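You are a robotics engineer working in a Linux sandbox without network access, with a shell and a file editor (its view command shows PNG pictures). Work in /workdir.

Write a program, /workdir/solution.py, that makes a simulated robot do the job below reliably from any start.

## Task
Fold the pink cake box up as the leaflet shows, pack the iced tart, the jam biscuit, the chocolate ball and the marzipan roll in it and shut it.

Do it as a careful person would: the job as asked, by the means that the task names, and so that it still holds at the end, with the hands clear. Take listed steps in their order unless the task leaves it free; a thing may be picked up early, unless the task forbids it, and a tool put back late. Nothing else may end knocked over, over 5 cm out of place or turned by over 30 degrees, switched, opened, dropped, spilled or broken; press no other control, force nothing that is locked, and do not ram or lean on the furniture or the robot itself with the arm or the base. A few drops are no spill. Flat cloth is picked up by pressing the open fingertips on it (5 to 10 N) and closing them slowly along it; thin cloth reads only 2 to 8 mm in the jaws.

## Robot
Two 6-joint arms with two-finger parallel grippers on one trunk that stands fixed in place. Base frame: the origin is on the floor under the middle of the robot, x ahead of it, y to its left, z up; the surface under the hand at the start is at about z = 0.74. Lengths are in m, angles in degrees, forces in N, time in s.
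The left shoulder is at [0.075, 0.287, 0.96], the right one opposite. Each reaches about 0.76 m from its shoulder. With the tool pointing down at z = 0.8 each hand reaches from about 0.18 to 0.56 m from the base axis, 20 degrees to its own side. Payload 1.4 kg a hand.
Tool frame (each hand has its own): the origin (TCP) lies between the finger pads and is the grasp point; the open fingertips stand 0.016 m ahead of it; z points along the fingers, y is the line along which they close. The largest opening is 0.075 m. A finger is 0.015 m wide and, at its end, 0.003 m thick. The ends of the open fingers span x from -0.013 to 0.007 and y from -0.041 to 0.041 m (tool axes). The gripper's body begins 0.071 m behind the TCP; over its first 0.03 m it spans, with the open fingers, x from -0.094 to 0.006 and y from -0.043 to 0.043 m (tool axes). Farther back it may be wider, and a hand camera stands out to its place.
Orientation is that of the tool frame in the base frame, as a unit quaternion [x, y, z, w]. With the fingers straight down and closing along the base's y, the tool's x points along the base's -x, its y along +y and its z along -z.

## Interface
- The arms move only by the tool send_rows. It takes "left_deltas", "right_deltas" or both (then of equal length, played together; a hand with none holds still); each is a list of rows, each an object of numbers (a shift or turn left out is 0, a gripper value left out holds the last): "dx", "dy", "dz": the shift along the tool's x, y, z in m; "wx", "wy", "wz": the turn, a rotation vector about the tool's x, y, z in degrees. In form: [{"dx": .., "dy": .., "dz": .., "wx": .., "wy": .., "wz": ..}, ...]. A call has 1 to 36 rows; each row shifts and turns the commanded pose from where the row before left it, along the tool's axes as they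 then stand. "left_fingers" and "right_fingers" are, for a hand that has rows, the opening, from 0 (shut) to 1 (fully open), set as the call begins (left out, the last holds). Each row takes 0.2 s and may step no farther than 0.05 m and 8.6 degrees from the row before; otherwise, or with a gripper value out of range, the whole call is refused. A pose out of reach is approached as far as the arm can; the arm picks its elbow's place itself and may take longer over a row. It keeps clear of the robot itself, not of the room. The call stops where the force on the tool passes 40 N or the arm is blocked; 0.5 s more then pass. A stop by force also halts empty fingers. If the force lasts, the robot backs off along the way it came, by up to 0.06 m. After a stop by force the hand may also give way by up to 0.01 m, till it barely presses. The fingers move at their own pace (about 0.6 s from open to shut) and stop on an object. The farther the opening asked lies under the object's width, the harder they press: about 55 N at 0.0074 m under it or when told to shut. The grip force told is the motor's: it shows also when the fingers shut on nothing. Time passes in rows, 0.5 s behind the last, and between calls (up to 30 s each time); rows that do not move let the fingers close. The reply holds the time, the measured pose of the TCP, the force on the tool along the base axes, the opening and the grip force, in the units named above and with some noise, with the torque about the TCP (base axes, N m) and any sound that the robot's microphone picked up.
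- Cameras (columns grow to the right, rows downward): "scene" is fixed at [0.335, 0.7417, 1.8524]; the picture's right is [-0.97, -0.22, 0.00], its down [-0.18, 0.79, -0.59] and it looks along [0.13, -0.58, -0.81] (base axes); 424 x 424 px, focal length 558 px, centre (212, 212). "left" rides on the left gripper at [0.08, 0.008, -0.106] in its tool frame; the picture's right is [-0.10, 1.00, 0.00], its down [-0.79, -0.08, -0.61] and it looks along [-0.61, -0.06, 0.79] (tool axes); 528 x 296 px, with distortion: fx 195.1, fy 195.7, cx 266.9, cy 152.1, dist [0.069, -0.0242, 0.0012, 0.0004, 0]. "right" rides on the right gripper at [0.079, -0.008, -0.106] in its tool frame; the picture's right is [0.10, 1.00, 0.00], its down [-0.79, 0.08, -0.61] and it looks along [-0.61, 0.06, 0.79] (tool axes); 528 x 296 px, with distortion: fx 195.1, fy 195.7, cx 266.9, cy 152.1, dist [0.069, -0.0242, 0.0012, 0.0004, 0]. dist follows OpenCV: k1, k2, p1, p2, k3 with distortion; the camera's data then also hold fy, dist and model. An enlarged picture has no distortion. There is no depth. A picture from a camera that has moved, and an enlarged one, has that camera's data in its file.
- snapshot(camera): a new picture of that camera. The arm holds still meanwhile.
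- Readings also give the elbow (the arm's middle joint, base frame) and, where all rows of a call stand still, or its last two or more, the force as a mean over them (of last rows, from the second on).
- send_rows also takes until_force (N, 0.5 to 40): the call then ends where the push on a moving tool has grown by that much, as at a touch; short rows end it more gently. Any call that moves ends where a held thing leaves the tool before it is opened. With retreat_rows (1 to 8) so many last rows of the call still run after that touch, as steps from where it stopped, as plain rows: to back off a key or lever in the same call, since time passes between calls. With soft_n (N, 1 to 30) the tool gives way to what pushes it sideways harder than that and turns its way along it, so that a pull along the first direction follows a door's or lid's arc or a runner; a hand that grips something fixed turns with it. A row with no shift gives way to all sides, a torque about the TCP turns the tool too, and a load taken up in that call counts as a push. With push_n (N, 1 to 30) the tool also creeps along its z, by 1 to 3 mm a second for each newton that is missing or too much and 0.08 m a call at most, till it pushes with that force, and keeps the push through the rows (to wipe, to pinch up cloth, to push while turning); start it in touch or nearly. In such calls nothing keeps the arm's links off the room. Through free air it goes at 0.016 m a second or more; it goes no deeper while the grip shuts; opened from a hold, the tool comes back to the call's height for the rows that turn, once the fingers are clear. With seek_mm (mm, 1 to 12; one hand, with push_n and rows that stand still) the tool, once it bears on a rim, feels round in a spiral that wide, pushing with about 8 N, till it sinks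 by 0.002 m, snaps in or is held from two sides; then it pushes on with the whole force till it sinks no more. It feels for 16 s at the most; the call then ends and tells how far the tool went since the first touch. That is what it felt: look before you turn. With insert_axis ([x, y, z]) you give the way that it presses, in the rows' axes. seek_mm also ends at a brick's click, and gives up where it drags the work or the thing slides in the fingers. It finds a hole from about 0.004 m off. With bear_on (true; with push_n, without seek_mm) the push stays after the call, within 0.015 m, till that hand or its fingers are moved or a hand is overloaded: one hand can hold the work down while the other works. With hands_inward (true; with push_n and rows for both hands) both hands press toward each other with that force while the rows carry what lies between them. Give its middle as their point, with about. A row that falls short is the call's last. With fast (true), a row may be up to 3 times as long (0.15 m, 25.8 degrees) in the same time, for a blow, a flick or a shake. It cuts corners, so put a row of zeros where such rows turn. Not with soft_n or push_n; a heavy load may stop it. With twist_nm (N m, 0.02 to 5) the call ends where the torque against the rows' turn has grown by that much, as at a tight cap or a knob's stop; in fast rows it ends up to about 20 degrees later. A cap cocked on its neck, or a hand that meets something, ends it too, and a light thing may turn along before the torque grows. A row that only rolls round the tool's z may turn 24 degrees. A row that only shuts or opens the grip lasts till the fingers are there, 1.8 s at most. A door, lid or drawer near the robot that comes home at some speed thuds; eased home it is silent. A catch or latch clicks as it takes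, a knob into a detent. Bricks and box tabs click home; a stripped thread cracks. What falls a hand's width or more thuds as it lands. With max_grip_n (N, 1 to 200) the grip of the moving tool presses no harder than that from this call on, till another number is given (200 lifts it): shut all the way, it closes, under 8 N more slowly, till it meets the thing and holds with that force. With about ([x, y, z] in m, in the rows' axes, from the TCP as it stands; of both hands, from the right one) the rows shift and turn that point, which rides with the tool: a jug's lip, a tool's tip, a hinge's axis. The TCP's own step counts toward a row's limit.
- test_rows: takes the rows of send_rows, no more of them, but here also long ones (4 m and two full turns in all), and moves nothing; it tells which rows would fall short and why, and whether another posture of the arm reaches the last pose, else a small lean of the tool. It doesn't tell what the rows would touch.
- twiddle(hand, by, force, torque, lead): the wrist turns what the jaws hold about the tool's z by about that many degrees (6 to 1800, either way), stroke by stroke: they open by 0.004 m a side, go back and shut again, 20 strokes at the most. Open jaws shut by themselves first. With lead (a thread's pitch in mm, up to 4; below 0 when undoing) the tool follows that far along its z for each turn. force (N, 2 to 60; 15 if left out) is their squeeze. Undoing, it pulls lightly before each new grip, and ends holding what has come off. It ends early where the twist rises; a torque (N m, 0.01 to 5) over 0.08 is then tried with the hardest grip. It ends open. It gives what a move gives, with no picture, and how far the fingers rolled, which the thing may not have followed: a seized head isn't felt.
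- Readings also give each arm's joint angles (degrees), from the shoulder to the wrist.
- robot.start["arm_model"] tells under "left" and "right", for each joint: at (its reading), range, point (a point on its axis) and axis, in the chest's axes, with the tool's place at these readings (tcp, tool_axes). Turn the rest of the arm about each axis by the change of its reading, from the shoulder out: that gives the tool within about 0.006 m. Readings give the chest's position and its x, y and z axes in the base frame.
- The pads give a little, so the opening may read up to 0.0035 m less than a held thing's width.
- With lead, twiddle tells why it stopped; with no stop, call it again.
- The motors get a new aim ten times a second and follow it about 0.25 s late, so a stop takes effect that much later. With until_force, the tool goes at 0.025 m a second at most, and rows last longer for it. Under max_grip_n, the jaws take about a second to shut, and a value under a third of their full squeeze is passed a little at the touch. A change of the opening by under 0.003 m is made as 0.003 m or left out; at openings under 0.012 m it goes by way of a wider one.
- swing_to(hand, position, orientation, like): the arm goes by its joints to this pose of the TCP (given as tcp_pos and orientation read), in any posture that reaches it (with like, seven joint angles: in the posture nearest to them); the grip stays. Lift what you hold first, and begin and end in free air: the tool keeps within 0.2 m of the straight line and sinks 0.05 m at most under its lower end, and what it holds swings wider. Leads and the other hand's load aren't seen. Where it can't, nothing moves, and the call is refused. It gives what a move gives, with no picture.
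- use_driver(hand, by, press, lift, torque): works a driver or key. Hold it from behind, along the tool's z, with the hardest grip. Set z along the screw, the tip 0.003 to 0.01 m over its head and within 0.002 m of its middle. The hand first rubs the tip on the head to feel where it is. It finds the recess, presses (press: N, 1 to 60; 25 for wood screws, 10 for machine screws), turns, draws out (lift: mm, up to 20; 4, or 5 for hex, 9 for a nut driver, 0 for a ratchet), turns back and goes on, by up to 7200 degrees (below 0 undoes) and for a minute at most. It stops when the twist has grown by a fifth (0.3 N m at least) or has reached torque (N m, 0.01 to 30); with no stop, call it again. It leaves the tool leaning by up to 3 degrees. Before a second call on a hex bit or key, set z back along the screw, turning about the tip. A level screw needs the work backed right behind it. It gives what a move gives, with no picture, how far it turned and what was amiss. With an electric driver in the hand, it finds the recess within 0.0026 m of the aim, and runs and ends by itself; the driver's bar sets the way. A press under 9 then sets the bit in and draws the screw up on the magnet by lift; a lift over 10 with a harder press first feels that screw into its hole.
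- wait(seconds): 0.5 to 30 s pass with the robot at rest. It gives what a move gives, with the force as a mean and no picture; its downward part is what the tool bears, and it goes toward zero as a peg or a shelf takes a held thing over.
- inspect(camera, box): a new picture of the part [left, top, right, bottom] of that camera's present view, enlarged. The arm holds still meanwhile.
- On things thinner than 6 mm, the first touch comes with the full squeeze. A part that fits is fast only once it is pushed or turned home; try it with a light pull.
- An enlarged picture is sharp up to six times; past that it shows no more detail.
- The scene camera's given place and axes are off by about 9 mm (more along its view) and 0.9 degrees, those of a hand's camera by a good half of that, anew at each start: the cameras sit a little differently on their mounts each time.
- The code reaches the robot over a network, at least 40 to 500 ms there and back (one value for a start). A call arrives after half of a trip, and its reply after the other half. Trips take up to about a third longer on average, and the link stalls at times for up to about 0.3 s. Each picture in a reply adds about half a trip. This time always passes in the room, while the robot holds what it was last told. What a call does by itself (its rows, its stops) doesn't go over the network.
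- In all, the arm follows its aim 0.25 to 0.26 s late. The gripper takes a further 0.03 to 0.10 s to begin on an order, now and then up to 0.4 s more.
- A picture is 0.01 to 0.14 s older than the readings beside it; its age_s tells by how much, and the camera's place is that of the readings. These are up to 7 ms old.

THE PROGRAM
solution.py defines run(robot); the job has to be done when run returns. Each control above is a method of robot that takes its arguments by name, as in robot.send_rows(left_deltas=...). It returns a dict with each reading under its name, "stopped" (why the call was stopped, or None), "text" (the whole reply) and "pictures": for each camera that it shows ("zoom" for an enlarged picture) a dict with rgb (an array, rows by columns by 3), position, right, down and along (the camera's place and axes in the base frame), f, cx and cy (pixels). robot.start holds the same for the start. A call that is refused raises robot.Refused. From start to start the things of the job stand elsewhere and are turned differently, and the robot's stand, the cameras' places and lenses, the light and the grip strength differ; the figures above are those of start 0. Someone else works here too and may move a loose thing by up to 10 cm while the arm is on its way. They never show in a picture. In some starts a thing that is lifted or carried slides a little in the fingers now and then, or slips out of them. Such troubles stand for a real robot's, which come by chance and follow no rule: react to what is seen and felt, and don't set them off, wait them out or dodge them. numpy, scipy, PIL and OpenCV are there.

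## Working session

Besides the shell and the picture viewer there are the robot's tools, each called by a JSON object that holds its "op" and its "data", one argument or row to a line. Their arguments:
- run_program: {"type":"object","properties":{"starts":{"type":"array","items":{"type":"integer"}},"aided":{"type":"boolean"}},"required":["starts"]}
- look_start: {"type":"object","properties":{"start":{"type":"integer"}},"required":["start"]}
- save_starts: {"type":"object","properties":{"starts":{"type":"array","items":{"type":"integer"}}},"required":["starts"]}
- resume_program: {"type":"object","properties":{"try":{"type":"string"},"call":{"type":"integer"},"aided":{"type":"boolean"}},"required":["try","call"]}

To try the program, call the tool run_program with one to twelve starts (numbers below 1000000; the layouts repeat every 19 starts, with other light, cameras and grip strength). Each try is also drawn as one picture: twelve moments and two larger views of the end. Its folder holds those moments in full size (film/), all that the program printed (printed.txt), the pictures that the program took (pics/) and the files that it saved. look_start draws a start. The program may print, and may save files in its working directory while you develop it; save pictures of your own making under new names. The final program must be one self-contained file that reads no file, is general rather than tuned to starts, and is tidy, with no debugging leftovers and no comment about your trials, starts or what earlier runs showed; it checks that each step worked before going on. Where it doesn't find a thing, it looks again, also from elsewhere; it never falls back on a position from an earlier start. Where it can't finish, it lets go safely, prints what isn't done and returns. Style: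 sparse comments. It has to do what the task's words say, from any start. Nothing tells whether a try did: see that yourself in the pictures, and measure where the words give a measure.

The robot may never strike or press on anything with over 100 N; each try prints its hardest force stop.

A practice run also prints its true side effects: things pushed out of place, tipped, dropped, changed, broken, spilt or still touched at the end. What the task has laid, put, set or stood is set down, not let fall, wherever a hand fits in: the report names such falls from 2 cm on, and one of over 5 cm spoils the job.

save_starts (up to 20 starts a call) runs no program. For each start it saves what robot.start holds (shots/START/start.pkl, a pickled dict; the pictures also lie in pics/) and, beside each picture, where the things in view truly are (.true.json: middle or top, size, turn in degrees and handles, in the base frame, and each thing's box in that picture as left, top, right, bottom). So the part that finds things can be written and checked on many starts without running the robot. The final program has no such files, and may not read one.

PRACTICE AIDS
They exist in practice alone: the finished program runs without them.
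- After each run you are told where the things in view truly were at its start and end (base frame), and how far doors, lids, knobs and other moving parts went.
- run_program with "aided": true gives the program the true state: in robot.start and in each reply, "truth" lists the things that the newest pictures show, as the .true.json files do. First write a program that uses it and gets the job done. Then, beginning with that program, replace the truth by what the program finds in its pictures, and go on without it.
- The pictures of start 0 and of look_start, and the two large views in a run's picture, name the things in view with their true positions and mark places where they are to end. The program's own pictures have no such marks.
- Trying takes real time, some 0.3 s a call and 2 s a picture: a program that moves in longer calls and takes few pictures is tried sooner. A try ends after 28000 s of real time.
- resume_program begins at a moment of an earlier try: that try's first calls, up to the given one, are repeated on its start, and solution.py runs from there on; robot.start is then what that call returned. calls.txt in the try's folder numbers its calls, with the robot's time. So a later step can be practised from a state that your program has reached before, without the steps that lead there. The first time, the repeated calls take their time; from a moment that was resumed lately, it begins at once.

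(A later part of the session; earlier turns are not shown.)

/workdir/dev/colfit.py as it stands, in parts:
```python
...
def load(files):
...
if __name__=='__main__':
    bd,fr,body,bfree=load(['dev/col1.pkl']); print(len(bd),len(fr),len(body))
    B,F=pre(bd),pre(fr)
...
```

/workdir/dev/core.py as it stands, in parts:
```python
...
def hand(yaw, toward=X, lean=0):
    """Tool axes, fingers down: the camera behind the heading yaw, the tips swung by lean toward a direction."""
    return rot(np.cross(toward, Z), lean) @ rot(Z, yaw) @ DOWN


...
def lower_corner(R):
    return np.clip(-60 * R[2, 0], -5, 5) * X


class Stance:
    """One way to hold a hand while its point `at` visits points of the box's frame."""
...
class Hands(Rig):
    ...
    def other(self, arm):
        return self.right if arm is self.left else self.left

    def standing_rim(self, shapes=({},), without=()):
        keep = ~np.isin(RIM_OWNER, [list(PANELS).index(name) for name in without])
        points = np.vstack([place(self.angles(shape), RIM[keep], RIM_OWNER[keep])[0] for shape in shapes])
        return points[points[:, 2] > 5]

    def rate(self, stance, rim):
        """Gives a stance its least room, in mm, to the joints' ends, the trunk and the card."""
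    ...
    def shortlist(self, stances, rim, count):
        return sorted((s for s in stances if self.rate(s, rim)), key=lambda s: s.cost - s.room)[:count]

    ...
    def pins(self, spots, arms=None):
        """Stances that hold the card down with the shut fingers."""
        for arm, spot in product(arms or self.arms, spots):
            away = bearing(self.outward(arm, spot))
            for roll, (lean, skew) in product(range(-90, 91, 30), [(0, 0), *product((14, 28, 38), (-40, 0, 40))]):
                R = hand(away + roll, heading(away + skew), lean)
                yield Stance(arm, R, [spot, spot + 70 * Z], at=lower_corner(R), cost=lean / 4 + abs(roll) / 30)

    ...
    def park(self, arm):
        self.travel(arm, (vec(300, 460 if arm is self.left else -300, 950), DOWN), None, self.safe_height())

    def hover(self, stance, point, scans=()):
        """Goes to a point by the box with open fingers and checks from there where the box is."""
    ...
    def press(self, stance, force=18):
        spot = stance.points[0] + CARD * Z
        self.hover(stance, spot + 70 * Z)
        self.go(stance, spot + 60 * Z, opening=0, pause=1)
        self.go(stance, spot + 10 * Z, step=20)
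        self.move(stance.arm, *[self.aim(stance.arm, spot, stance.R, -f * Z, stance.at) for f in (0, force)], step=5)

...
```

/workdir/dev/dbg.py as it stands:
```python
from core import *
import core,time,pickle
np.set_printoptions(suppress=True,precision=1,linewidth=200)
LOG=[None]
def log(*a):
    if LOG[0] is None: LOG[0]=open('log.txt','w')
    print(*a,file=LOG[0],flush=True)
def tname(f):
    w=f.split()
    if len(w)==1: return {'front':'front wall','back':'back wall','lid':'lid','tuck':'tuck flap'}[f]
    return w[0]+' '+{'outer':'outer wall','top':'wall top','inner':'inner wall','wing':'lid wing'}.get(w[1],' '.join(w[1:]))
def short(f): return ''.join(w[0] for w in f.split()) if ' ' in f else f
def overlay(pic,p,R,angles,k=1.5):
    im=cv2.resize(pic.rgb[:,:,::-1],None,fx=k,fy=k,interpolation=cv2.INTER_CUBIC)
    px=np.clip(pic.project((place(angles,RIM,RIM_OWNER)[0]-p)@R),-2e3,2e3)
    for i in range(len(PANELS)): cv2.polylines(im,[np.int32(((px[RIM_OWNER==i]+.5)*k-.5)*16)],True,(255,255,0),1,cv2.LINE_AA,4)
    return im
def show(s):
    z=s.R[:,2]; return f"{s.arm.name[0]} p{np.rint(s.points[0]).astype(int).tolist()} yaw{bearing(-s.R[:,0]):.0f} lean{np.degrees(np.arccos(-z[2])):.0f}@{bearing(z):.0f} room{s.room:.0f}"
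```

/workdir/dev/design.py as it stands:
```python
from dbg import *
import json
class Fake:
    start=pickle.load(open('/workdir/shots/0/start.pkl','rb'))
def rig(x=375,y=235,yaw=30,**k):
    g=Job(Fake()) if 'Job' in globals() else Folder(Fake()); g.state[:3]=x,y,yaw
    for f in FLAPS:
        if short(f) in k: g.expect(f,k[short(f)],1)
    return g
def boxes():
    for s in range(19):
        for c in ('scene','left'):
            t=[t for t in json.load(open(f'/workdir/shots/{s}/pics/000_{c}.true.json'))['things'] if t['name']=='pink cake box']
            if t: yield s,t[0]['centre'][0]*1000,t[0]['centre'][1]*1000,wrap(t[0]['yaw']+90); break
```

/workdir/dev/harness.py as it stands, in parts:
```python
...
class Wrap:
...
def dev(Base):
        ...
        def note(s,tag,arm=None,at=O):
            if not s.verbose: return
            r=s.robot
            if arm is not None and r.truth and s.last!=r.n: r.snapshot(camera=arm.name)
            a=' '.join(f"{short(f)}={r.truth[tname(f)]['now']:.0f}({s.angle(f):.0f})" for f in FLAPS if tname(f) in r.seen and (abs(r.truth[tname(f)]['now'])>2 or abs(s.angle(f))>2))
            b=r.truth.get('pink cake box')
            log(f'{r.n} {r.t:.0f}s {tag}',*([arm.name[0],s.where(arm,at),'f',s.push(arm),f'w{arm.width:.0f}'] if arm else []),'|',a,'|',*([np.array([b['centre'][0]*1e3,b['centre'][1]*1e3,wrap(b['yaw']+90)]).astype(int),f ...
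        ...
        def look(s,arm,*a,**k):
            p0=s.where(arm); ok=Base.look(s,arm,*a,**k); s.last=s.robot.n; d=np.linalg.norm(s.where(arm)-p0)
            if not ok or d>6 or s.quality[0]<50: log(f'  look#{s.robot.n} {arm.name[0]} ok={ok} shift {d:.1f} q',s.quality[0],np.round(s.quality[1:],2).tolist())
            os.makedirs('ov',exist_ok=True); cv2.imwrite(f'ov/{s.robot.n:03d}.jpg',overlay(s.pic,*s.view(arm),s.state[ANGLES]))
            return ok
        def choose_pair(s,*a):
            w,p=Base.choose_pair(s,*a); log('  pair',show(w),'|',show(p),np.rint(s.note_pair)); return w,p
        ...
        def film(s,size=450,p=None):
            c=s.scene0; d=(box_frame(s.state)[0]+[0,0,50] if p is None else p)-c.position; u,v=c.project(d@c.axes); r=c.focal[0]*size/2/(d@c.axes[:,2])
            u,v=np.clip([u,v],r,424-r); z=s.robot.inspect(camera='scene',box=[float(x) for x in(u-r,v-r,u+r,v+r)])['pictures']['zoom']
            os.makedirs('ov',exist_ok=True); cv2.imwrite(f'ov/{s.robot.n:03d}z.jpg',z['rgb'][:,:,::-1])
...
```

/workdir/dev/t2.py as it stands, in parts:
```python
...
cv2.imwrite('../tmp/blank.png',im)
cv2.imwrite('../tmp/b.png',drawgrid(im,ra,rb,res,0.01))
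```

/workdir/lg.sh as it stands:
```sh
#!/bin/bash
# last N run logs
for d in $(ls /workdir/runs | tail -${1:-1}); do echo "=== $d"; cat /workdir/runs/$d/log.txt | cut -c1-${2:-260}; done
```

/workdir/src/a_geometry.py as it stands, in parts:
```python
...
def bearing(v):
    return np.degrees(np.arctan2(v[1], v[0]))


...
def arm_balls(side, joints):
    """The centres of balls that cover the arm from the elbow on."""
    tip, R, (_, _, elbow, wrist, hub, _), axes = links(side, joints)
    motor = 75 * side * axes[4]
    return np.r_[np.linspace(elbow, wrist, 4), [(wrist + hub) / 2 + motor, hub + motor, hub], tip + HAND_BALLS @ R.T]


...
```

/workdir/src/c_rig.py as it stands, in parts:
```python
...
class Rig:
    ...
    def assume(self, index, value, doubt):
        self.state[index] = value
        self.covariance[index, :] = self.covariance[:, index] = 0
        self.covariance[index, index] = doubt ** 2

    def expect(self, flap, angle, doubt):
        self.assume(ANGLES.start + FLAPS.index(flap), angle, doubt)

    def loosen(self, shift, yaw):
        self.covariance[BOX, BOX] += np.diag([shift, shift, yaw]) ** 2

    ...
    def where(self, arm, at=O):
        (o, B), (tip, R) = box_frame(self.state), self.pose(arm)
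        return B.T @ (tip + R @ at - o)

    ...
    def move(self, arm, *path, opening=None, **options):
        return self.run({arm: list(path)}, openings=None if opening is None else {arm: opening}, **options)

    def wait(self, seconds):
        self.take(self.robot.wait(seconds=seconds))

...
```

```bash
cd /workdir; cat > solution.py <<'E'
import sys; sys.path.insert(0,'/workdir/dev')
from harness import *
@guard
def run(robot):
    g=dev(Folder)(robot); L,R=g.left,g.right
    t=g.robot.truth['pink cake box']
    for i,v in enumerate((t['centre'][0]*1000,t['centre'][1]*1000,t['yaw']+90)): g.assume(i,v,(8,8,2)[i])
    g.park(R); g.park(L)
    shape=lambda a:{'front':a}
    def st(lean,tilt,v=35):
        Rr=rot(-X,lean)@hand(90,X,tilt); e=vec(-110.5,v,0)
        return Stance(L,Rr,[e,e+50*Z,e+20*X+40*Z],75,pad(Rr,-X)+lower_corner(Rr),edge=e)
    w,pin=g.choose_pair([st(0,8)],g.standing_rim(),g.pins([vec(180,-10,0)],[R]),g.standing_rim())
    g.press(pin,18); g.note('pin',R,pin.at)
    for lean,tilt,H,N,top in ((0,8,5,2.5,14),(0,3,5,2.5,14),(0,15,5,2.5,14),(20,8,5,2.5,14),(0,8,3,2.5,14),(0,8,7,2.5,45)):
        w=st(lean,tilt); arc=lambda a:g.on('front',w.edge,shape(a))-.75*Z; s=arc(0)-7*X
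        log('lean',lean,'tilt',tilt,'H',H)
        g.hover(w,s+45*Z); g.go(w,s+9*Z,step=15); g.look(L)
        g.go(w,s,force=-N*Z,step=5); g.note('down',L,w.at)
        g.go(w,arc(0),force=H*X-N*Z,step=6); g.note('in',L,w.at)
        for a in (5,14,25,45):
            if a<=top: g.go(w,arc(a),force=H*X,step=4); g.note(f'up{a}',L,w.at)
        g.go(w,arc(top)-15*X,arc(top)-15*X+30*Z); g.loosen(3,2)
    g.note('end',L,w.at)
E
```

```text
(no output)
```

{"op": "run_program", "data": {
  "starts": [0],
  "aided": true
}}

```text
start 0: the program ran to its end; ended at 4 s after 2 calls; force stops 0; side effects: none; picture: runs/022_start0/film.png
truly, at the start (base frame, m): pink cake box middle [0.407, 0.15, 0.741], turned -84.0 degrees; iced tart middle [0.486, -0.153, 0.756], turned -41.0 degrees; pink cake box inside top [0.411, 0.15, 0.742], turned -84.0 degrees; jam biscuit middle [0.558, -0.216, 0.756], turned -41.0 degrees; chocolate ball middle [0.407, -0.244, 0.759], turned -41.0 degrees; marzipan roll middle [0.48, -0.307, 0.756], turned -35.0 degrees; cake sheet middle [0.483, -0.23, 0.744], turned -41.0 degrees; pink cake box front wall middle [0.323, 0.141, 0.741], turned to 0.0 degrees (shut 90.0, open 0.0); pink cake box right front ear middle [0.337, 0.028, 0.741], turned to -0.0 degrees (shut 90.0, open 0.0); pink cake box left front ear middle [0.312, 0.254, 0.741], turned to -0.0 degrees (shut 90.0, open 0.0); pink cake box right inner wall middle [0.426, -0.022, 0.741], turned to 0.0 degrees (shut 90.0, open 0.0); pink cake box right outer wall middle [0.42, 0.034, 0.741], turned to -0.0 degrees (shut 90.0, open 0.0); pink cake box right wall top middle [0.423, 0.005, 0.741], turned to 0.0 degrees (shut 90.0, open 0.0); pink cake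 box left outer wall middle [0.394, 0.266, 0.741], turned to -0.0 degrees (shut 90.0, open 0.0); pink cake box left wall top middle [0.391, 0.294, 0.741], turned to 0.0 degrees (shut 90.0, open 0.0); pink cake box back wall middle [0.491, 0.159, 0.741], turned to -0.0 degrees (shut 90.0, open 0.0)
truly, at the end (base frame, m): pink cake box middle [0.407, 0.15, 0.741], turned -84.0 degrees; iced tart middle [0.486, -0.153, 0.756], turned -41.0 degrees; pink cake box inside top [0.411, 0.15, 0.742], turned -84.0 degrees; jam biscuit middle [0.558, -0.216, 0.756], turned -41.0 degrees; chocolate ball middle [0.407, -0.244, 0.759], turned -41.0 degrees; marzipan roll middle [0.48, -0.307, 0.756], turned -35.0 degrees; pink cake box left inner wall middle [0.388, 0.322, 0.741], turned to 0.0 degrees (shut 90.0, open 0.0); cake sheet middle [0.483, -0.23, 0.744], turned -41.0 degrees; pink cake box left wall top middle [0.391, 0.294, 0.741], turned to 0.0 degrees (shut 90.0, open 0.0); pink cake box left front ear middle [0.312, 0.254, 0.741], turned to -0.0 degrees (shut 90.0, open 0.0); pink cake box left outer wall middle [0.394, 0.266, 0.741], turned to -0.0 degrees (shut 90.0, open 0.0); pink cake box left back ear middle [0.477, 0.272, 0.741], turned to 0.0 degrees (shut 90.0, open 0.0); pink cake box right inner wall middle [0.426, -0.022, 0.741], turned to 0.0 degrees (shut 90.0, open 0.0); pink cake box front wall middle [0.323, 0.141, 0.741], turned to 0.0 degrees (shut 90.0, open 0.0); pink cake box right wall top middle [0.423, 0.005, 0.741], turned to 0.0 degrees (shut 90.0, open 0.0); pink cake box left lid wing middle [0.565, 0.269, 0.741], turned to 0.0 degrees (shut 90.0, open 0.0)
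truly, parts that move: pink cake box front wall turns from 90 (shut) to 0 (open) degrees: 0 at the start, 0 to 0 on the way, 0 at the end; pink cake box right front ear turns from 90 (shut) to 0 (open) degrees: -0 at the start, -0 to -0 on the way, -0 at the end; pink cake box left front ear turns from 90 (shut) to 0 (open) degrees: -0 at the start, -0 to -0 on the way, -0 at the end; pink cake box right inner wall turns from 90 (shut) to 0 (open) degrees: 0 at the start, 0 to 0 on the way, 0 at the end; pink cake box right outer wall turns from 90 (shut) to 0 (open) degrees: -0 at the start, -0 to -0 on the way, -0 at the end; pink cake box right wall top turns from 90 (shut) to 0 (open) degrees: 0 at the start, 0 to 0 on the way, 0 at the end; pink cake box left outer wall turns from 90 (shut) to 0 (open) degrees: -0 at the start, -0 to -0 on the way, -0 at the end; pink cake box left wall top turns from 90 (shut) to 0 (open) degrees: 0 at the start, 0 to 0 on the way, 0 at the end
```

```bash
cd /workdir; ./lg.sh 1
```

```text
=== 022_start0
 call last):
  File "/workdir/dev/harness.py", line 54, in run
    try: f(robot)
         ~^^^^^^^
  File "solution.py", line 13, in run
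    w,pin=g.choose_pair([st(0,8)],g.standing_rim(),g.pins([vec(180,-10,0)],[R]),g.standing_rim())
          ~~~~~~~~~~~~~^^^^^^^^^^^^^^^^^^^^^^^^^^^^^^^^^^^^^^^^^^^^^^^^^^^^^^^^^^^^^^^^^^^^^^^^^^
  File "/workdir/dev/harness.py", line 36, in choose_pair
    w,p=Base.choose_pair(s,*a); log('  pair',show(w),'|',show(p),np.rint(s.note_pair)); return w,p
        ~~~~~~~~~~~~~~~~^^^^^^
  File "/workdir/dev/core.py", line 707, in choose_pair
    raise Failure('the two hands have no room to work together')
core.Failure: the two hands have no room to work together
```

```bash
cd /workdir; cat > dev/d1.py <<'E'
from design import *
g=rig(370,130,6)
for v in (35,60):
  Rr=hand(90,X,8); e=vec(-110.5,v,0)
  for p in ((90,0),(130,-10),(160,-10),(160,20),(190,20)):
    try:
        w,pin=g.choose_pair([Stance(g.left,Rr,[e,e+50*Z,e+20*X+40*Z],75,pad(Rr,-X))],g.standing_rim(),g.pins([vec(*p,0)],[g.right]),g.standing_rim()); print(v,show(pin),np.rint(g.note_pair))
    except Failure as f: print(v,p,f)
E
python3 dev/d1.py
```

```text
35 (90, 0) the two hands have no room to work together
35 (130, -10) the two hands have no room to work together
35 (160, -10) the two hands have no room to work together
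35 (160, 20) the two hands have no room to work together
35 (190, 20) the two hands have no room to work together
60 (90, 0) the two hands have no room to work together
60 (130, -10) the two hands have no room to work together
60 (160, -10) the two hands have no room to work together
60 (160, 20) the two hands have no room to work together
60 (190, 20) the two hands have no room to work together
```

```bash
cd /workdir; cat > dev/d1.py <<'E'
from design import *
def gap(a,b): return (cdist(a.balls.reshape(-1,3),b.balls.reshape(-1,3))-np.add.outer(np.tile(BALL_RADII,len(a.balls)),np.tile(BALL_RADII,len(b.balls)))).min()
for pose in ((370,130,6),(370,200,-25),(370,200,30)):
  g=rig(*pose); print(pose)
  for arm,v in ((g.left,35),(g.left,65),(g.right,-35),(g.right,-65)):
   for way in (90,-90):
    Rr=hand(way,X,8); e=vec(-110.5,v,0); w=Stance(arm,Rr,[e,e+50*Z,e+20*X+40*Z],75,pad(Rr,-X))
    if not g.rate(w,g.standing_rim()): continue
    out=[]
    for p in ((40,0),(40,-60),(40,60),(100,0),(160,0),(160,-60),(160,60)):
        P=g.shortlist(g.pins([vec(*p,0)],[g.other(arm)]),g.standing_rim(),99); P=[x for x in P if x.room>15]
        out.append(f'{p}:{max(gap(w,x) for x in P):.0f}' if P else f'{p}:-')
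    print('  ',show(w),*out)
E
python3 dev/d1.py
```

```text
(370, 130, 6)
   l p[-110, 35, 0] yaw-90 lean8@0 room40 (40, 0):13 (40, -60):29 (40, 60):8 (100, 0):36 (160, 0):43 (160, -60):72 (160, 60):-
   l p[-110, 65, 0] yaw-90 lean8@0 room37 (40, 0):32 (40, -60):44 (40, 60):11 (100, 0):34 (160, 0):38 (160, -60):76 (160, 60):-
   r p[-110, -35, 0] yaw90 lean8@0 room40 (40, 0):4 (40, -60):11 (40, 60):17 (100, 0):40 (160, 0):63 (160, -60):32 (160, 60):83
   r p[-110, -65, 0] yaw90 lean8@0 room40 (40, 0):12 (40, -60):17 (40, 60):39 (100, 0):52 (160, 0):82 (160, -60):55 (160, 60):107
(370, 200, -25)
   l p[-110, 35, 0] yaw90 lean8@0 room27 (40, 0):41 (40, -60):81 (40, 60):10 (100, 0):99 (160, 0):131 (160, -60):165 (160, 60):-
   l p[-110, 65, 0] yaw90 lean8@0 room40 (40, 0):59 (40, -60):103 (40, 60):14 (100, 0):107 (160, 0):152 (160, -60):182 (160, 60):-
   l p[-110, 65, 0] yaw-90 lean8@0 room5 (40, 0):34 (40, -60):54 (40, 60):3 (100, 0):77 (160, 0):101 (160, -60):147 (160, 60):-
(370, 200, 30)
   l p[-110, 35, 0] yaw-90 lean8@0 room40 (40, 0):-5 (40, -60):-6 (40, 60):-28 (100, 0):-24 (160, 0):- (160, -60):- (160, 60):-
   l p[-110, 65, 0] yaw-90 lean8@0 room28 (40, 0):-14 (40, -60):12 (40, 60):-45 (100, 0):-16 (160, 0):- (160, -60):- (160, 60):-
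   r p[-110, -35, 0] yaw90 lean8@0 room33 (40, 0):15 (40, -60):26 (40, 60):31 (100, 0):50 (160, 0):85 (160, -60):72 (160, 60):105
   r p[-110, -35, 0] yaw-90 lean8@0 room11 (40, 0):28 (40, -60):18 (40, 60):66 (100, 0):68 (160, 0):123 (160, -60):116 (160, 60):146
   r p[-110, -65, 0] yaw90 lean8@0 room40 (40, 0):32 (40, -60):11 (40, 60):50 (100, 0):61 (160, 0):98 (160, -60):78 (160, 60):124
   r p[-110, -65, 0] yaw-90 lean8@0 room25 (40, 0):53 (40, -60):19 (40, 60):93 (100, 0):83 (160, 0):132 (160, -60):120 (160, 60):164
```

```bash
cd /workdir; sed -i 's/hand(90,X,tilt)/hand(-90,X,tilt)/; s/g.pins(\[vec(180,-10,0)\],\[R\])/g.pins([vec(130,0,0),vec(100,0,0)],[R])/; s/v=35/v=45/' solution.py; cat > dev/d1.py <<'E'
from design import *
g=rig(407,150,6); Rr=hand(-90,X,8); e=vec(-110.5,45,0)
w,pin=g.choose_pair([Stance(g.left,Rr,[e,e+50*Z,e+20*X+40*Z],75,pad(Rr,-X))],g.standing_rim(),g.pins([vec(130,0,0),vec(100,0,0)],[g.right]),g.standing_rim()); print(show(pin),np.rint(g.note_pair))
E
python3 dev/d1.py
```

```text
Traceback (most recent call last):
  File "/workdir/dev/d1.py", line 3, in <module>
    w,pin=g.choose_pair([Stance(g.left,Rr,[e,e+50*Z,e+20*X+40*Z],75,pad(Rr,-X))],g.standing_rim(),g.pins([vec(130,0,0),vec(100,0,0)],[g.right]),g.standing_rim()); print(show(pin),np.rint(g.note_pair))
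          ~~~~~~~~~~~~~^^^^^^^^^^^^^^^^^^^^^^^^^^^^^^^^^^^^^^^^^^^^^^^^^^^^^^^^^^^^^^^^^^^^^^^^^^^^^^^^^^^^^^^^^^^^^^^^^^^^^^^^^^^^^^^^^^^^^^^^^^^^^^^^^^^^^^^^^^
  File "/workdir/dev/core.py", line 707, in choose_pair
    raise Failure('the two hands have no room to work together')
core.Failure: the two hands have no room to work together
```

```bash
cd /workdir; sed -i 's/hand(-90,X,tilt)/hand(90,X,tilt)/; s/g.pins(\[vec(130,0,0),vec(100,0,0)\],\[R\])/g.pins([vec(150,-20,0)],[L])/; s/v=45/v=-45/; s/L,R=g.left,g.right/R,L=g.left,g.right/; s/\[L\]),g.standing/[R]),g.standing/; s/rot(-X,lean)/rot(X,lean)/' solution.py; cat > dev/d1.py <<'E'
from design import *
g=rig(407,150,6); e=vec(-110.5,-45,0)
for lean in (0,20):
  Rr=rot(X,lean)@hand(90,X,8)
  w,pin=g.choose_pair([Stance(g.right,Rr,[e,e+50*Z,e+20*X+40*Z],75,pad(Rr,-X))],g.standing_rim(),g.pins([vec(150,-20,0)],[g.left]),g.standing_rim()); print(show(w),show(pin),np.rint(g.note_pair))
E
python3 dev/d1.py; grep -n "pins\|R,L" solution.py
```

```text
r p[-110, -45, 0] yaw90 lean8@0 room40 l p[150, -20, 0] yaw60 lean38@-63 room40 [35. 45.]
r p[-110, -45, 0] yaw90 lean21@68 room40 l p[150, -20, 0] yaw37 lean14@-63 room40 [40. 52.]
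5:    g=dev(Folder)(robot); R,L=g.left,g.right
13:    w,pin=g.choose_pair([st(0,8)],g.standing_rim(),g.pins([vec(150,-20,0)],[R]),g.standing_rim())
```

{"op": "run_program", "data": {
  "starts": [0],
  "aided": true
}}

```text
start 0: the program ran to its end; ended at 99 s after 91 calls; force stops 0; side effects: cakebox lid is still touched; picture: runs/023_start0/film.png
truly, at the start (base frame, m): pink cake box middle [0.407, 0.15, 0.741], turned -84.0 degrees; iced tart middle [0.486, -0.153, 0.756], turned -41.0 degrees; pink cake box inside top [0.411, 0.15, 0.742], turned -84.0 degrees; jam biscuit middle [0.558, -0.216, 0.756], turned -41.0 degrees; chocolate ball middle [0.407, -0.244, 0.759], turned -41.0 degrees; marzipan roll middle [0.48, -0.307, 0.756], turned -35.0 degrees; cake sheet middle [0.483, -0.23, 0.744], turned -41.0 degrees; pink cake box front wall middle [0.323, 0.141, 0.741], turned to 0.0 degrees (shut 90.0, open 0.0); pink cake box right front ear middle [0.337, 0.028, 0.741], turned to -0.0 degrees (shut 90.0, open 0.0); pink cake box left front ear middle [0.312, 0.254, 0.741], turned to -0.0 degrees (shut 90.0, open 0.0); pink cake box right inner wall middle [0.426, -0.022, 0.741], turned to 0.0 degrees (shut 90.0, open 0.0); pink cake box right outer wall middle [0.42, 0.034, 0.741], turned to -0.0 degrees (shut 90.0, open 0.0); pink cake box right wall top middle [0.423, 0.005, 0.741], turned to 0.0 degrees (shut 90.0, open 0.0); pink cake box left outer wall middle [0.394, 0.266, 0.741], turned to -0.0 degrees (shut 90.0, open 0.0); pink cake box left wall top middle [0.391, 0.294, 0.741], turned to 0.0 degrees (shut 90.0, open 0.0); pink cake box back wall middle [0.491, 0.159, 0.741], turned to -0.0 degrees (shut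 90.0, open 0.0)
truly, at the end (base frame, m): pink cake box middle [0.407, 0.15, 0.741], turned -84.0 degrees; iced tart middle [0.486, -0.153, 0.756], turned -41.0 degrees; pink cake box inside top [0.411, 0.15, 0.742], turned -84.0 degrees; jam biscuit middle [0.558, -0.216, 0.756], turned -41.0 degrees; chocolate ball middle [0.407, -0.244, 0.759], turned -41.0 degrees; marzipan roll middle [0.48, -0.307, 0.756], turned -35.0 degrees; pink cake box lid middle [0.574, 0.168, 0.741], turned to 0.3 degrees (shut 90.0, open 0.0); pink cake box back wall middle [0.491, 0.159, 0.741], turned to -0.4 degrees (shut 90.0, open 0.0); pink cake box right lid wing middle [0.587, 0.068, 0.741], turned to 0.3 degrees (shut 90.0, open 0.0); pink cake box front wall middle [0.323, 0.141, 0.741], turned to 0.1 degrees (shut 90.0, open 0.0); pink cake box tuck flap middle [0.654, 0.177, 0.741], turned to 0.1 degrees (shut 90.0, open 0.0); pink cake box right front ear middle [0.337, 0.027, 0.741], turned to -0.1 degrees (shut 90.0, open 0.0); pink cake box left lid wing middle [0.565, 0.27, 0.741], turned to 0.2 degrees (shut 90.0, open 0.0); pink cake box right back ear middle [0.502, 0.046, 0.741], turned to 0.1 degrees (shut 90.0, open 0.0); pink cake box right outer wall middle [0.42, 0.034, 0.741], turned to -0.0 degrees (shut 90.0, open 0.0); pink cake box left back ear middle [0.477, 0.272, 0.741], turned to 0.1 degrees (shut 90.0, open 0.0)
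truly, parts that move: pink cake box front wall turns from 90 (shut) to 0 (open) degrees: 0 at the start, 0 to 0.5 on the way, 0.1 at the end; pink cake box right front ear turns from 90 (shut) to 0 (open) degrees: -0 at the start, -0.1 to -0 on the way, -0.1 at the end; pink cake box left front ear turns from 90 (shut) to 0 (open) degrees: -0 at the start, -0 to -0 on the way, -0 at the end; pink cake box right inner wall turns from 90 (shut) to 0 (open) degrees: 0 at the start, 0 to 0 on the way, 0 at the end; pink cake box right outer wall turns from 90 (shut) to 0 (open) degrees: -0 at the start, -0 to -0 on the way, -0 at the end; pink cake box right wall top turns from 90 (shut) to 0 (open) degrees: 0 at the start, 0 to 0 on the way, -0 at the end; pink cake box left outer wall turns from 90 (shut) to 0 (open) degrees: -0 at the start, -0 to -0 on the way, 0 at the end; pink cake box left wall top turns from 90 (shut) to 0 (open) degrees: 0 at the start, 0 to 0 on the way, 0 at the end
```

```bash
cd /workdir; ./lg.sh 1
```

```text
=== 023_start0
  pair r p[-110, -45, 0] yaw90 lean8@0 room40 | l p[150, -20, 0] yaw60 lean38@-63 room40 [35. 45.]
8 18s pin l [146.6 -15.4  -3.7] f [  0.5  -1.2 -17.4] w0 |  | [407 150   6]  [406 150   6]
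lean 0 tilt 8 H 5
14 25s down r [-119.5  -45.2    0.1] f [ 0.2 -0.1 -2.2] w75 |  | [407 150   6]  [410 155   7]
16 28s in r [-107.2  -45.7    0.8] f [ 5.   0.4 -3.1] w75 |  | [407 150   6]  [410 155   7]
18 30s up5 r [-107.1  -45.8    0.9] f [4.  0.3 0.8] w75 |  | [407 150   6]  [410 155   7]
20 31s up14 r [-106.9  -46.1    7.6] f [3.8 0.1 1.7] w75 |  | [407 150   6] tilt2 [410 155   7]
lean 0 tilt 3 H 5
27 38s down r [-117.5  -44.7   -0.1] f [ 0.4  0.1 -2.7] w75 |  | [407 150   6]  [410 156   7]
29 40s in r [-107.2  -45.1    0.3] f [ 4.7  0.4 -2.9] w75 |  | [407 150   6]  [410 156   7]
31 42s up5 r [-107.1  -45.1    1.8] f [4.5 0.4 0.2] w75 |  | [407 150   6]  [410 156   7]
33 43s up14 r [-106.9  -45.4    7.7] f [4.3 0.4 0.9] w75 |  | [407 150   6] tilt2 [410 156   7]
lean 0 tilt 15 H 5
40 50s down r [-119.3  -46.2    0.6] f [ 0.8  0.1 -2.7] w75 |  | [407 150   6]  [409 156   7]
42 52s in r [-106.9  -45.5    0.4] f [ 4.6  0.1 -2.3] w75 |  | [407 150   6]  [409 156   7]
44 54s up5 r [-106.5  -45.3    4.1] f [ 4.4  0.3 -0.1] w75 |  | [407 150   6] tilt1 [409 156   7]
46 56s up14 r [-106.   -45.3    9.4] f [4.4 0.2 0.8] w75 |  | [407 150   6] tilt2 [409 156   7]
lean 20 tilt 8 H 5
53 62s down r [-119.6  -49.5   -0. ] f [ 0.7  0.6 -3.1] w75 |  | [407 150   6]  [410 156   7]
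55 65s in r [-107.1  -48.1    0.5] f [ 4.8  0.2 -2.5] w75 |  | [407 150   6]  [410 156   7]
57 67s up5 r [-107.2  -48.2    2.9] f [4.5 0.2 0.6] w75 |  | [407 150   6] tilt1 [410 156   7]
59 69s up14 r [-106.7  -48.3    7.4] f [ 4.1 -0.3  2.1] w75 |  | [407 150   6] tilt2 [410 156   7]
lean 0 tilt 8 H 3
66 76s down r [-118.4  -46.2    0.2] f [ 0.4 -0.1 -2.1] w75 |  | [407 150   6]  [408 157   7]
68 78s in r [-107.2  -47.1   -0. ] f [ 3.   0.3 -2.4] w75 |  | [407 150   6]  [408 157   7]
70 80s up5 r [-106.7  -46.7    5.3] f [ 3.   0.5 -0.7] w75 |  | [407 150   6] tilt1 [408 157   7]
72 81s up14 r [-106.3  -46.9    9.9] f [2.3 0.1 1.1] w75 |  | [407 150   6] tilt3 [408 157   7]
lean 0 tilt 8 H 7
79 87s down r [-119.1  -45.1    0.4] f [ 0.5 -0.1 -2.5] w75 |  | [407 150   6]  [410 156   7]
81 90s in r [-106.9  -46.3    0.2] f [ 6.7  0.2 -2.3] w75 |  | [407 150   6]  [410 156   7]
83 92s up5 r [-106.7  -46.3    5.1] f [ 6.8  0.6 -0.7] w75 |  | [407 150   6] tilt1 [410 156   7]
85 93s up14 r [-106.1  -46.6   10.1] f [6.5 0.5 0.3] w75 |  | [407 150   6] tilt3 [410 156   7]
87 95s up25 r [-105.3  -46.8   19.5] f [6.7 0.6 0. ] w75 | back=4(-0) | [407 150   6] tilt6 [410 156   7]
89 97s up45 r [-65.9 -43.6  43.6] f [ 3.1  0.1 -0.4] w75 |  | [407 150   6]  [410 156   7]
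91 99s end r [-110.4  -47.5   62.6] f [-0.4  0.3  1.2] w75 |  | [407 150   6]  [410 156   7]
```

```bash
cd /workdir; cat > solution.py <<'E'
import sys; sys.path.insert(0,'/workdir/dev')
from harness import *
def pinch(g,arm,way,flap,edge,out,N,closes,tilts):
    ax=np.cross(out,Z); R0=hand(bearing(out)+way); R=rot(ax,-1.2)@R0
    mid=edge+5*out-37.5*out+.75*Z
    st=Stance(arm,R,[mid],75)
    g.hover(st,mid+45*Z); g.go(st,mid+9*Z,step=15); g.look(arm)
    g.go(st,mid,step=5); g.go(st,mid,force=-N*Z,step=5); g.note('down',arm)
    g.move(arm,opening=closes[0],pause=3); g.note('squeeze',arm)
    anchor=g.where(arm,pad(R,-out,arm.width+4)); anchor[2]=1.5
    for w,t in zip(closes,tilts):
        at=pad(R,-out,w+4); anchor=anchor+out*0
        g.move(arm,g.aim(arm,anchor,rot(ax,t)@R0,-N*Z,at),opening=w,swing=3); g.note(f't{t}',arm,at)
    return st,rot(ax,t)@R0,anchor,at
@guard
def run(robot):
    g=dev(Folder)(robot); L,R=g.left,g.right
    t=g.robot.truth['pink cake box']
    for i,v in enumerate((t['centre'][0]*1000,t['centre'][1]*1000,t['yaw']+90)): g.assume(i,v,(8,8,2)[i])
    g.park(R); g.park(L)
    for flap,edge,out,way in (('front',vec(-110.5,40,0),-X,90),('left inner',vec(0,197.2,0),Y,-90)):
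        st,Rr,anchor,at=pinch(g,L,way,flap,edge,out,16,(65,65,65,62,62,59),(5,10,16,22,28,34))
        g.wait(3); g.note('held',L,at)
        g.move(L,g.aim(L,anchor+2*Z,Rr,O,at),opening=75); g.move(L,g.aim(L,anchor+40*Z,Rr,O,at)); g.note('rest',L,at)
        g.expect(flap,15,10); g.loosen(3,2); g.film(300)
E
```

```text
(no output)
```

{"op": "run_program", "data": {
  "starts": [0],
  "aided": true
}}

```text
start 0: the program ran to its end; ended at 57 s after 56 calls; force stops 0; side effects: none; picture: runs/024_start0/film.png
truly, at the start (base frame, m): pink cake box middle [0.407, 0.15, 0.741], turned -84.0 degrees; iced tart middle [0.486, -0.153, 0.756], turned -41.0 degrees; pink cake box inside top [0.411, 0.15, 0.742], turned -84.0 degrees; jam biscuit middle [0.558, -0.216, 0.756], turned -41.0 degrees; chocolate ball middle [0.407, -0.244, 0.759], turned -41.0 degrees; marzipan roll middle [0.48, -0.307, 0.756], turned -35.0 degrees; cake sheet middle [0.483, -0.23, 0.744], turned -41.0 degrees; pink cake box front wall middle [0.323, 0.141, 0.741], turned to 0.0 degrees (shut 90.0, open 0.0); pink cake box right front ear middle [0.337, 0.028, 0.741], turned to -0.0 degrees (shut 90.0, open 0.0); pink cake box left front ear middle [0.312, 0.254, 0.741], turned to -0.0 degrees (shut 90.0, open 0.0); pink cake box right inner wall middle [0.426, -0.022, 0.741], turned to 0.0 degrees (shut 90.0, open 0.0); pink cake box right outer wall middle [0.42, 0.034, 0.741], turned to -0.0 degrees (shut 90.0, open 0.0); pink cake box right wall top middle [0.423, 0.005, 0.741], turned to 0.0 degrees (shut 90.0, open 0.0); pink cake box left outer wall middle [0.394, 0.266, 0.741], turned to -0.0 degrees (shut 90.0, open 0.0); pink cake box left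 wall top middle [0.391, 0.294, 0.741], turned to 0.0 degrees (shut 90.0, open 0.0); pink cake box back wall middle [0.491, 0.159, 0.741], turned to -0.0 degrees (shut 90.0, open 0.0)
truly, at the end (base frame, m): pink cake box middle [0.405, 0.149, 0.741], turned -83.0 degrees; iced tart middle [0.486, -0.153, 0.756], turned -41.0 degrees; pink cake box inside top [0.409, 0.149, 0.742], turned -83.0 degrees; jam biscuit middle [0.558, -0.216, 0.756], turned -41.0 degrees; chocolate ball middle [0.407, -0.244, 0.759], turned -41.0 degrees; marzipan roll middle [0.48, -0.307, 0.756], turned -35.0 degrees; pink cake box left wall top middle [0.389, 0.293, 0.741], turned to 1.2 degrees (shut 90.0, open 0.0); pink cake box left inner wall middle [0.385, 0.321, 0.741], turned to -0.8 degrees (shut 90.0, open 0.0); pink cake box left outer wall middle [0.392, 0.265, 0.741], turned to -0.0 degrees (shut 90.0, open 0.0); pink cake box left back ear middle [0.475, 0.272, 0.741], turned to 0.1 degrees (shut 90.0, open 0.0); pink cake box left front ear middle [0.31, 0.253, 0.742], turned to 0.0 degrees (shut 90.0, open 0.0); pink cake box front wall middle [0.322, 0.139, 0.742], turned to 2.8 degrees (shut 90.0, open 0.0); pink cake box back wall middle [0.489, 0.159, 0.741], turned to -0.0 degrees (shut 90.0, open 0.0); pink cake box left lid wing middle [0.563, 0.27, 0.741], turned to 0.0 degrees (shut 90.0, open 0.0); pink cake box lid middle [0.572, 0.168, 0.741], turned to 0.0 degrees (shut 90.0, open 0.0); pink cake box right outer wall middle [0.419, 0.033, 0.741], turned to 0.1 degrees (shut 90.0, open 0.0)
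truly, parts that move: pink cake box front wall turns from 90 (shut) to 0 (open) degrees: 0 at the start, 0 to 13.3 on the way, 2.8 at the end; pink cake box right front ear turns from 90 (shut) to 0 (open) degrees: -0 at the start, -0 to 0.1 on the way, 0.1 at the end; pink cake box left front ear turns from 90 (shut) to 0 (open) degrees: -0 at the start, -0 to -0 on the way, 0 at the end; pink cake box right inner wall turns from 90 (shut) to 0 (open) degrees: 0 at the start, 0 to 0 on the way, 0 at the end; pink cake box right outer wall turns from 90 (shut) to 0 (open) degrees: -0 at the start, -0 to 0.3 on the way, 0.1 at the end; pink cake box right wall top turns from 90 (shut) to 0 (open) degrees: 0 at the start, 0 to 0 on the way, -0 at the end; pink cake box left outer wall turns from 90 (shut) to 0 (open) degrees: -0 at the start, -0.1 to 0.1 on the way, -0 at the end; pink cake box left wall top turns from 90 (shut) to 0 (open) degrees: 0 at the start, 0 to 11 on the way, 1.2 at the end
```

```bash
cd /workdir; ./lg.sh 1
```

```text
=== 024_start0
9 13s down l [-79.3  37.7   0.5] f [  0.6   0.4 -15.9] w75 |  | [407 150   6]  [403 147   6]
11 15s squeeze l [-79.7  38.3   0.5] f [  0.6   0.3 -16.2] w66 |  | [405 150   6]  [403 147   6]
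13 16s t5 l [-45.1  39.    0.9] f [ -2.1  -0.3 -15.2] w66 | front=8(0) | [405 150   6]  [403 147   6]
15 18s t10 l [-44.5  38.9   0.8] f [ -2.3  -0.5 -14.9] w66 | front=13(0) | [405 150   6]  [403 147   6]
17 19s t16 l [-43.5  39.2   1. ] f [ -2.   -0.4 -15.2] w64 | front=3(0) | [405 150   6]  [403 147   6]
19 20s t22 l [-44.2  38.1   1. ] f [ -1.9  -0.4 -14.8] w61 | front=3(0) | [405 150   6]  [403 147   6]
21 22s t28 l [-43.3  38.9   0.7] f [ -1.7  -0.4 -15. ] w61 | front=3(0) | [405 150   6]  [403 147   6]
23 23s t34 l [-44.4  39.2   1.6] f [ -1.4  -0.2 -15.1] w60 | front=3(0) | [405 150   6]  [403 147   6]
25 27s held l [-44.3  39.1   1.6] f [ -1.4  -0.2 -15.1] w60 | front=3(0) | [405 150   6]  [403 147   6]
28 30s rest l [-45.8  38.6  40.6] f [0.4 0.1 0.7] w74 | front=3(0) | [405 150   6]  [403 147   6]
36 39s down l [  0.1 165.2  -0.2] f [  0.1   0.3 -15.2] w74 | front=3(8) | [405 150   6]  [402 150   7]
38 41s squeeze l [  0.2 165.4  -0.2] f [  0.1   0.3 -15.2] w66 | front=3(8) | [405 152   6]  [402 150   7]
40 42s t5 l [  0.  130.6   0.1] f [  0.2   3.1 -14.2] w66 | front=3(8) lt=4(0) li=3(0) | [405 152   6]  [402 150   7]
42 44s t10 l [ -0.  130.3   0.4] f [  0.4   2.9 -14.6] w66 | front=3(8) lt=7(0) li=7(0) | [405 152   6]  [402 150   7]
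44 45s t16 l [  0.4 129.4   0.7] f [  0.5   2.9 -14.2] w66 | front=3(8) lt=11(0) li=10(0) | [405 152   6]  [402 150   7]
46 47s t22 l [  0.8 130.1   0.4] f [  0.5   2.3 -13.9] w61 | front=3(8) | [405 149   6]  [402 150   7]
48 48s t28 l [  1.  129.6   0.3] f [  0.5   2.  -13.5] w61 | front=3(8) | [405 149   6]  [402 150   7]
50 50s t34 l [  1.1 130.4   0.7] f [  0.7   1.6 -14. ] w60 | front=3(8) | [405 150   6]  [402 150   7]
52 54s held l [  1.1 130.4   0.7] f [  0.7   1.6 -14. ] w60 | front=3(8) | [405 150   6]  [402 150   7]
55 56s rest l [ -1.4 131.8  41.9] f [-0.  -0.4 -0.1] w75 | front=3(8) | [405 149   7]  [402 150   7]
```

```bash
cd /workdir; cat > solution.py <<'E'
import sys; sys.path.insert(0,'/workdir/dev')
from harness import *
def pinch(g,arm,way,flap,edge,out,N,squeeze,t,swing=8):
    ax=np.cross(out,Z); R0=hand(bearing(out)+way); R=rot(ax,-1.2)@R0
    e=g.on(flap,edge)*[1,1,0]
    mid=e+5*out-37.5*out+.75*Z
    st=Stance(arm,R,[mid],75)
    g.hover(st,mid+55*Z,[(flap,0,50)]); g.go(st,mid+9*Z,step=15); g.look(arm)
    g.go(st,mid,step=5); g.go(st,mid,force=-N*Z,step=5)
    w=70-squeeze
    g.move(arm,opening=w,pause=2)
    at=pad(R,-out,arm.width+4); anchor=g.where(arm,at); anchor[2]=1.5
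    Rr=rot(ax,t)@R0
    g.move(arm,g.aim(arm,anchor,Rr,-N*Z,at),swing=swing); g.note(f't{t}',arm,at)
    g.wait(2); g.note('held',arm,at)
    g.move(arm,g.aim(arm,anchor+2*Z,Rr,O,at),opening=75); g.move(arm,g.aim(arm,anchor+40*Z,Rr,O,at)); g.note('rest',arm,at)
    g.expect(flap,g.robot.truth[tname(flap)]['now'],5); g.loosen(3,2)
@guard
def run(robot):
    g=dev(Folder)(robot); L,R=g.left,g.right
    t=g.robot.truth['pink cake box']
    for i,v in enumerate((t['centre'][0]*1000,t['centre'][1]*1000,t['yaw']+90)): g.assume(i,v,(8,8,2)[i])
    g.park(R); g.park(L)
    for flap,edge,out,way in (('front',vec(-110.5,40,0),-X,90),('left inner',vec(0,197.2,0),Y,-90)):
        for k in range(3):
            pinch(g,L,way,flap,edge,out,22,7,32)
            if flap!='front': g.expect('left top',g.robot.truth[tname('left top')]['now'],5)
E
```

```text
(no output)
```

{"op": "run_program", "data": {
  "starts": [0],
  "aided": true
}}

```text
start 0: the program ran to its end; ended at 106 s after 86 calls; force stops 0; side effects: none; picture: runs/025_start0/film.png
truly, at the start (base frame, m): pink cake box middle [0.407, 0.15, 0.741], turned -84.0 degrees; iced tart middle [0.486, -0.153, 0.756], turned -41.0 degrees; pink cake box inside top [0.411, 0.15, 0.742], turned -84.0 degrees; jam biscuit middle [0.558, -0.216, 0.756], turned -41.0 degrees; chocolate ball middle [0.407, -0.244, 0.759], turned -41.0 degrees; marzipan roll middle [0.48, -0.307, 0.756], turned -35.0 degrees; cake sheet middle [0.483, -0.23, 0.744], turned -41.0 degrees; pink cake box front wall middle [0.323, 0.141, 0.741], turned to 0.0 degrees (shut 90.0, open 0.0); pink cake box right front ear middle [0.337, 0.028, 0.741], turned to -0.0 degrees (shut 90.0, open 0.0); pink cake box left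 front ear middle [0.312, 0.254, 0.741], turned to -0.0 degrees (shut 90.0, open 0.0); pink cake box right inner wall middle [0.426, -0.022, 0.741], turned to 0.0 degrees (shut 90.0, open 0.0); pink cake box right outer wall middle [0.42, 0.034, 0.741], turned to -0.0 degrees (shut 90.0, open 0.0); pink cake box right wall top middle [0.423, 0.005, 0.741], turned to 0.0 degrees (shut 90.0, open 0.0); pink cake box left outer wall middle [0.394, 0.266, 0.741], turned to -0.0 degrees (shut 90.0, open 0.0); pink cake box left wall top middle [0.391, 0.294, 0.741], turned to 0.0 degrees (shut 90.0, open 0.0); pink cake box back wall middle [0.491, 0.159, 0.741], turned to -0.0 degrees (shut 90.0, open 0.0)
truly, at the end (base frame, m): pink cake box middle [0.401, 0.155, 0.741], turned -83.0 degrees; iced tart middle [0.486, -0.153, 0.756], turned -41.0 degrees; pink cake box inside top [0.405, 0.155, 0.742], turned -83.0 degrees; jam biscuit middle [0.558, -0.216, 0.756], turned -41.0 degrees; chocolate ball middle [0.407, -0.244, 0.759], turned -41.0 degrees; marzipan roll middle [0.48, -0.307, 0.756], turned -35.0 degrees; pink cake box left inner wall middle [0.381, 0.327, 0.743], turned to -0.9 degrees (shut 90.0, open 0.0); pink cake box left wall top middle [0.384, 0.299, 0.741], turned to 5.3 degrees (shut 90.0, open 0.0); pink cake box left outer wall middle [0.387, 0.271, 0.741], turned to -0.0 degrees (shut 90.0, open 0.0); pink cake box left front ear middle [0.308, 0.259, 0.752], turned to 0.0 degrees (shut 90.0, open 0.0); pink cake box left back ear middle [0.47, 0.278, 0.741], turned to 0.2 degrees (shut 90.0, open 0.0); pink cake box front wall middle [0.32, 0.145, 0.752], turned to 26.0 degrees (shut 90.0, open 0.0); pink cake box back wall middle [0.485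, 0.164, 0.741], turned to 0.0 degrees (shut 90.0, open 0.0); pink cake box left lid wing middle [0.558, 0.275, 0.741], turned to 0.1 degrees (shut 90.0, open 0.0); pink cake box lid middle [0.568, 0.174, 0.741], turned to -0.0 degrees (shut 90.0, open 0.0); pink cake box right outer wall middle [0.414, 0.038, 0.741], turned to 0.2 degrees (shut 90.0, open 0.0)
truly, parts that move: pink cake box front wall turns from 90 (shut) to 0 (open) degrees: 0 at the start, 0 to 52.6 on the way, 26 at the end; pink cake box right front ear turns from 90 (shut) to 0 (open) degrees: -0 at the start, -0 to 0.2 on the way, 0.1 at the end; pink cake box left front ear turns from 90 (shut) to 0 (open) degrees: -0 at the start, -0 to -0 on the way, 0 at the end; pink cake box right inner wall turns from 90 (shut) to 0 (open) degrees: 0 at the start, 0 to 0 on the way, 0 at the end; pink cake box right outer wall turns from 90 (shut) to 0 (open) degrees: -0 at the start, -0 to 0.8 on the way, 0.2 at the end; pink cake box right wall top turns from 90 (shut) to 0 (open) degrees: 0 at the start, 0 to 0 on the way, -0 at the end; pink cake box left outer wall turns from 90 (shut) to 0 (open) degrees: -0 at the start, -0.1 to 0.2 on the way, -0 at the end; pink cake box left wall top turns from 90 (shut) to 0 (open) degrees: 0 at the start, 0 to 5.3 on the way, 5.3 at the end
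```

```bash
cd /workdir; ./lg.sh 1
```

```text
=== 025_start0
11 16s t32 l [-42.1  40.1   3.1] f [ -2.6  -0.3 -22.3] w62 | front=13(5) | [405 150   6]  [401 148   6]
13 19s held l [-42.   40.    3.1] f [ -2.6  -0.3 -22.3] w62 | front=13(5) | [405 150   6]  [401 148   6]
16 22s rest l [-46.1  40.   40.8] f [ 0.1 -0.3  0.5] w75 | front=13(5) | [405 150   6]  [401 148   6]
25 33s t32 l [-41.   38.    1.7] f [ -2.4  -0.4 -21.5] w62 | front=46(14) | [403 150   7]  [398 149   6]
27 36s held l [-40.8  38.8   1.5] f [ -2.4  -0.3 -21.5] w62 | front=46(14) | [403 150   7]  [398 149   6]
30 38s rest l [-45.5  39.7  40.1] f [ 0.5 -0.1  1. ] w75 | front=21(14) | [403 150   7]  [398 149   6]
39 49s t32 l [-38.6  39.    0.8] f [ -2.2  -0.4 -20.5] w62 | front=53(22) | [402 149   7]  [397 149   7]
41 52s held l [-38.5  39.    0.8] f [ -2.2  -0.4 -20.6] w62 | front=52(22) | [402 149   7]  [397 149   7]
44 54s rest l [-42.3  38.7  40.6] f [ 0.3 -0.   0.8] w75 | front=26(22) | [402 149   7]  [397 149   7]
53 67s t32 l [  1.2 128.6  -0.1] f [  0.9   3.  -19.5] w62 | front=26(26) lt=4(0) li=-1(2) | [402 151   7]  [398 150   7]
55 70s held l [  1.3 128.8   0.1] f [  1.    3.  -19.4] w62 | front=26(26) lt=4(0) li=-1(2) | [402 151   7]  [398 150   7]
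58 73s rest l [ -0.8 134.6  39.5] f [-0.2 -1.   1.5] w75 | front=26(26) lt=5(0) li=-1(2) | [402 151   7]  [398 150   7]
67 84s t32 l [  2.4 130.3  -0.6] f [  1.    2.9 -19.1] w62 | front=26(26) lt=5(5) | [401 153   7]  [397 152   7]
69 87s held l [  2.3 130.5  -0.6] f [  1.    2.8 -19. ] w62 | front=26(26) lt=5(5) | [401 153   7]  [397 152   7]
72 89s rest l [  0.8 137.7  40.5] f [-0.1 -1.2  1.2] w74 | front=26(26) lt=5(5) | [401 153   7]  [397 152   7]
81 100s t32 l [  2.  129.   -0.3] f [  1.    3.1 -19.2] w62 | front=26(25) lt=5(5) | [401 155   7]  [397 154   7]
83 103s held l [  2.  129.1  -0.3] f [  1.    3.  -19.2] w62 | front=26(25) lt=5(5) | [401 155   7]  [397 154   7]
86 106s rest l [  1.1 136.2  39.7] f [-0.1 -1.2  1.3] w74 | front=26(25) lt=5(5) | [401 155   7]  [397 154   7]
```

```bash
cd /workdir; cat > dev/colfit4.py <<'E'
from colfit import *
bd,fr,body,bfree=load(['dev/col1.pkl'])
im=np.full((450,1000,3),255,np.uint8)
def P(k,p): return (int(500*k+(p[0]-0)*1.6),int(440-(p[2]-700)*.85)) if k==0 else (int(750-p[1]*.5),int(440-(p[2]-700)*.85))
for s,q in bfree:
    b=arm_balls(s,q); b[:,0]-=BALL_RADII
    for p in b[1:]:
        if p[0]<200: cv2.circle(im,P(0,p),1,(0,160,0),-1)
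        if p[0]<150: cv2.circle(im,P(1,p*[1,s,1]),2,(0,160,0),-1)
for s,q in body:
    b=arm_balls(s,q); b[:,0]-=BALL_RADII; i=3+b[3:,0].argmin()
    c=(0,0,255) if i>6 else (255,0,0)
    cv2.circle(im,P(0,b[i]),2,c,-1); cv2.circle(im,P(1,b[i]*[1,s,1]),2,c,-1)
for z in range(700,1201,100): cv2.line(im,(0,P(0,(0,0,z))[1]),(1000,P(0,(0,0,z))[1]),(200,200,200)); cv2.putText(im,str(z),(330,P(0,(0,0,z))[1]),0,.4,0)
for x in range(0,201,50): cv2.line(im,(P(0,(x,0,0))[0],0),(P(0,(x,0,0))[0],450),(200,200,200))
for y in range(-400,501,100): cv2.line(im,(P(1,(0,y,0))[0],0),(P(1,(0,y,0))[0],450),(200,200,200) if y else 0)
cv2.imwrite('tmp/b.png',im)
E
python3 dev/colfit4.py
```

```text
(no output)
```

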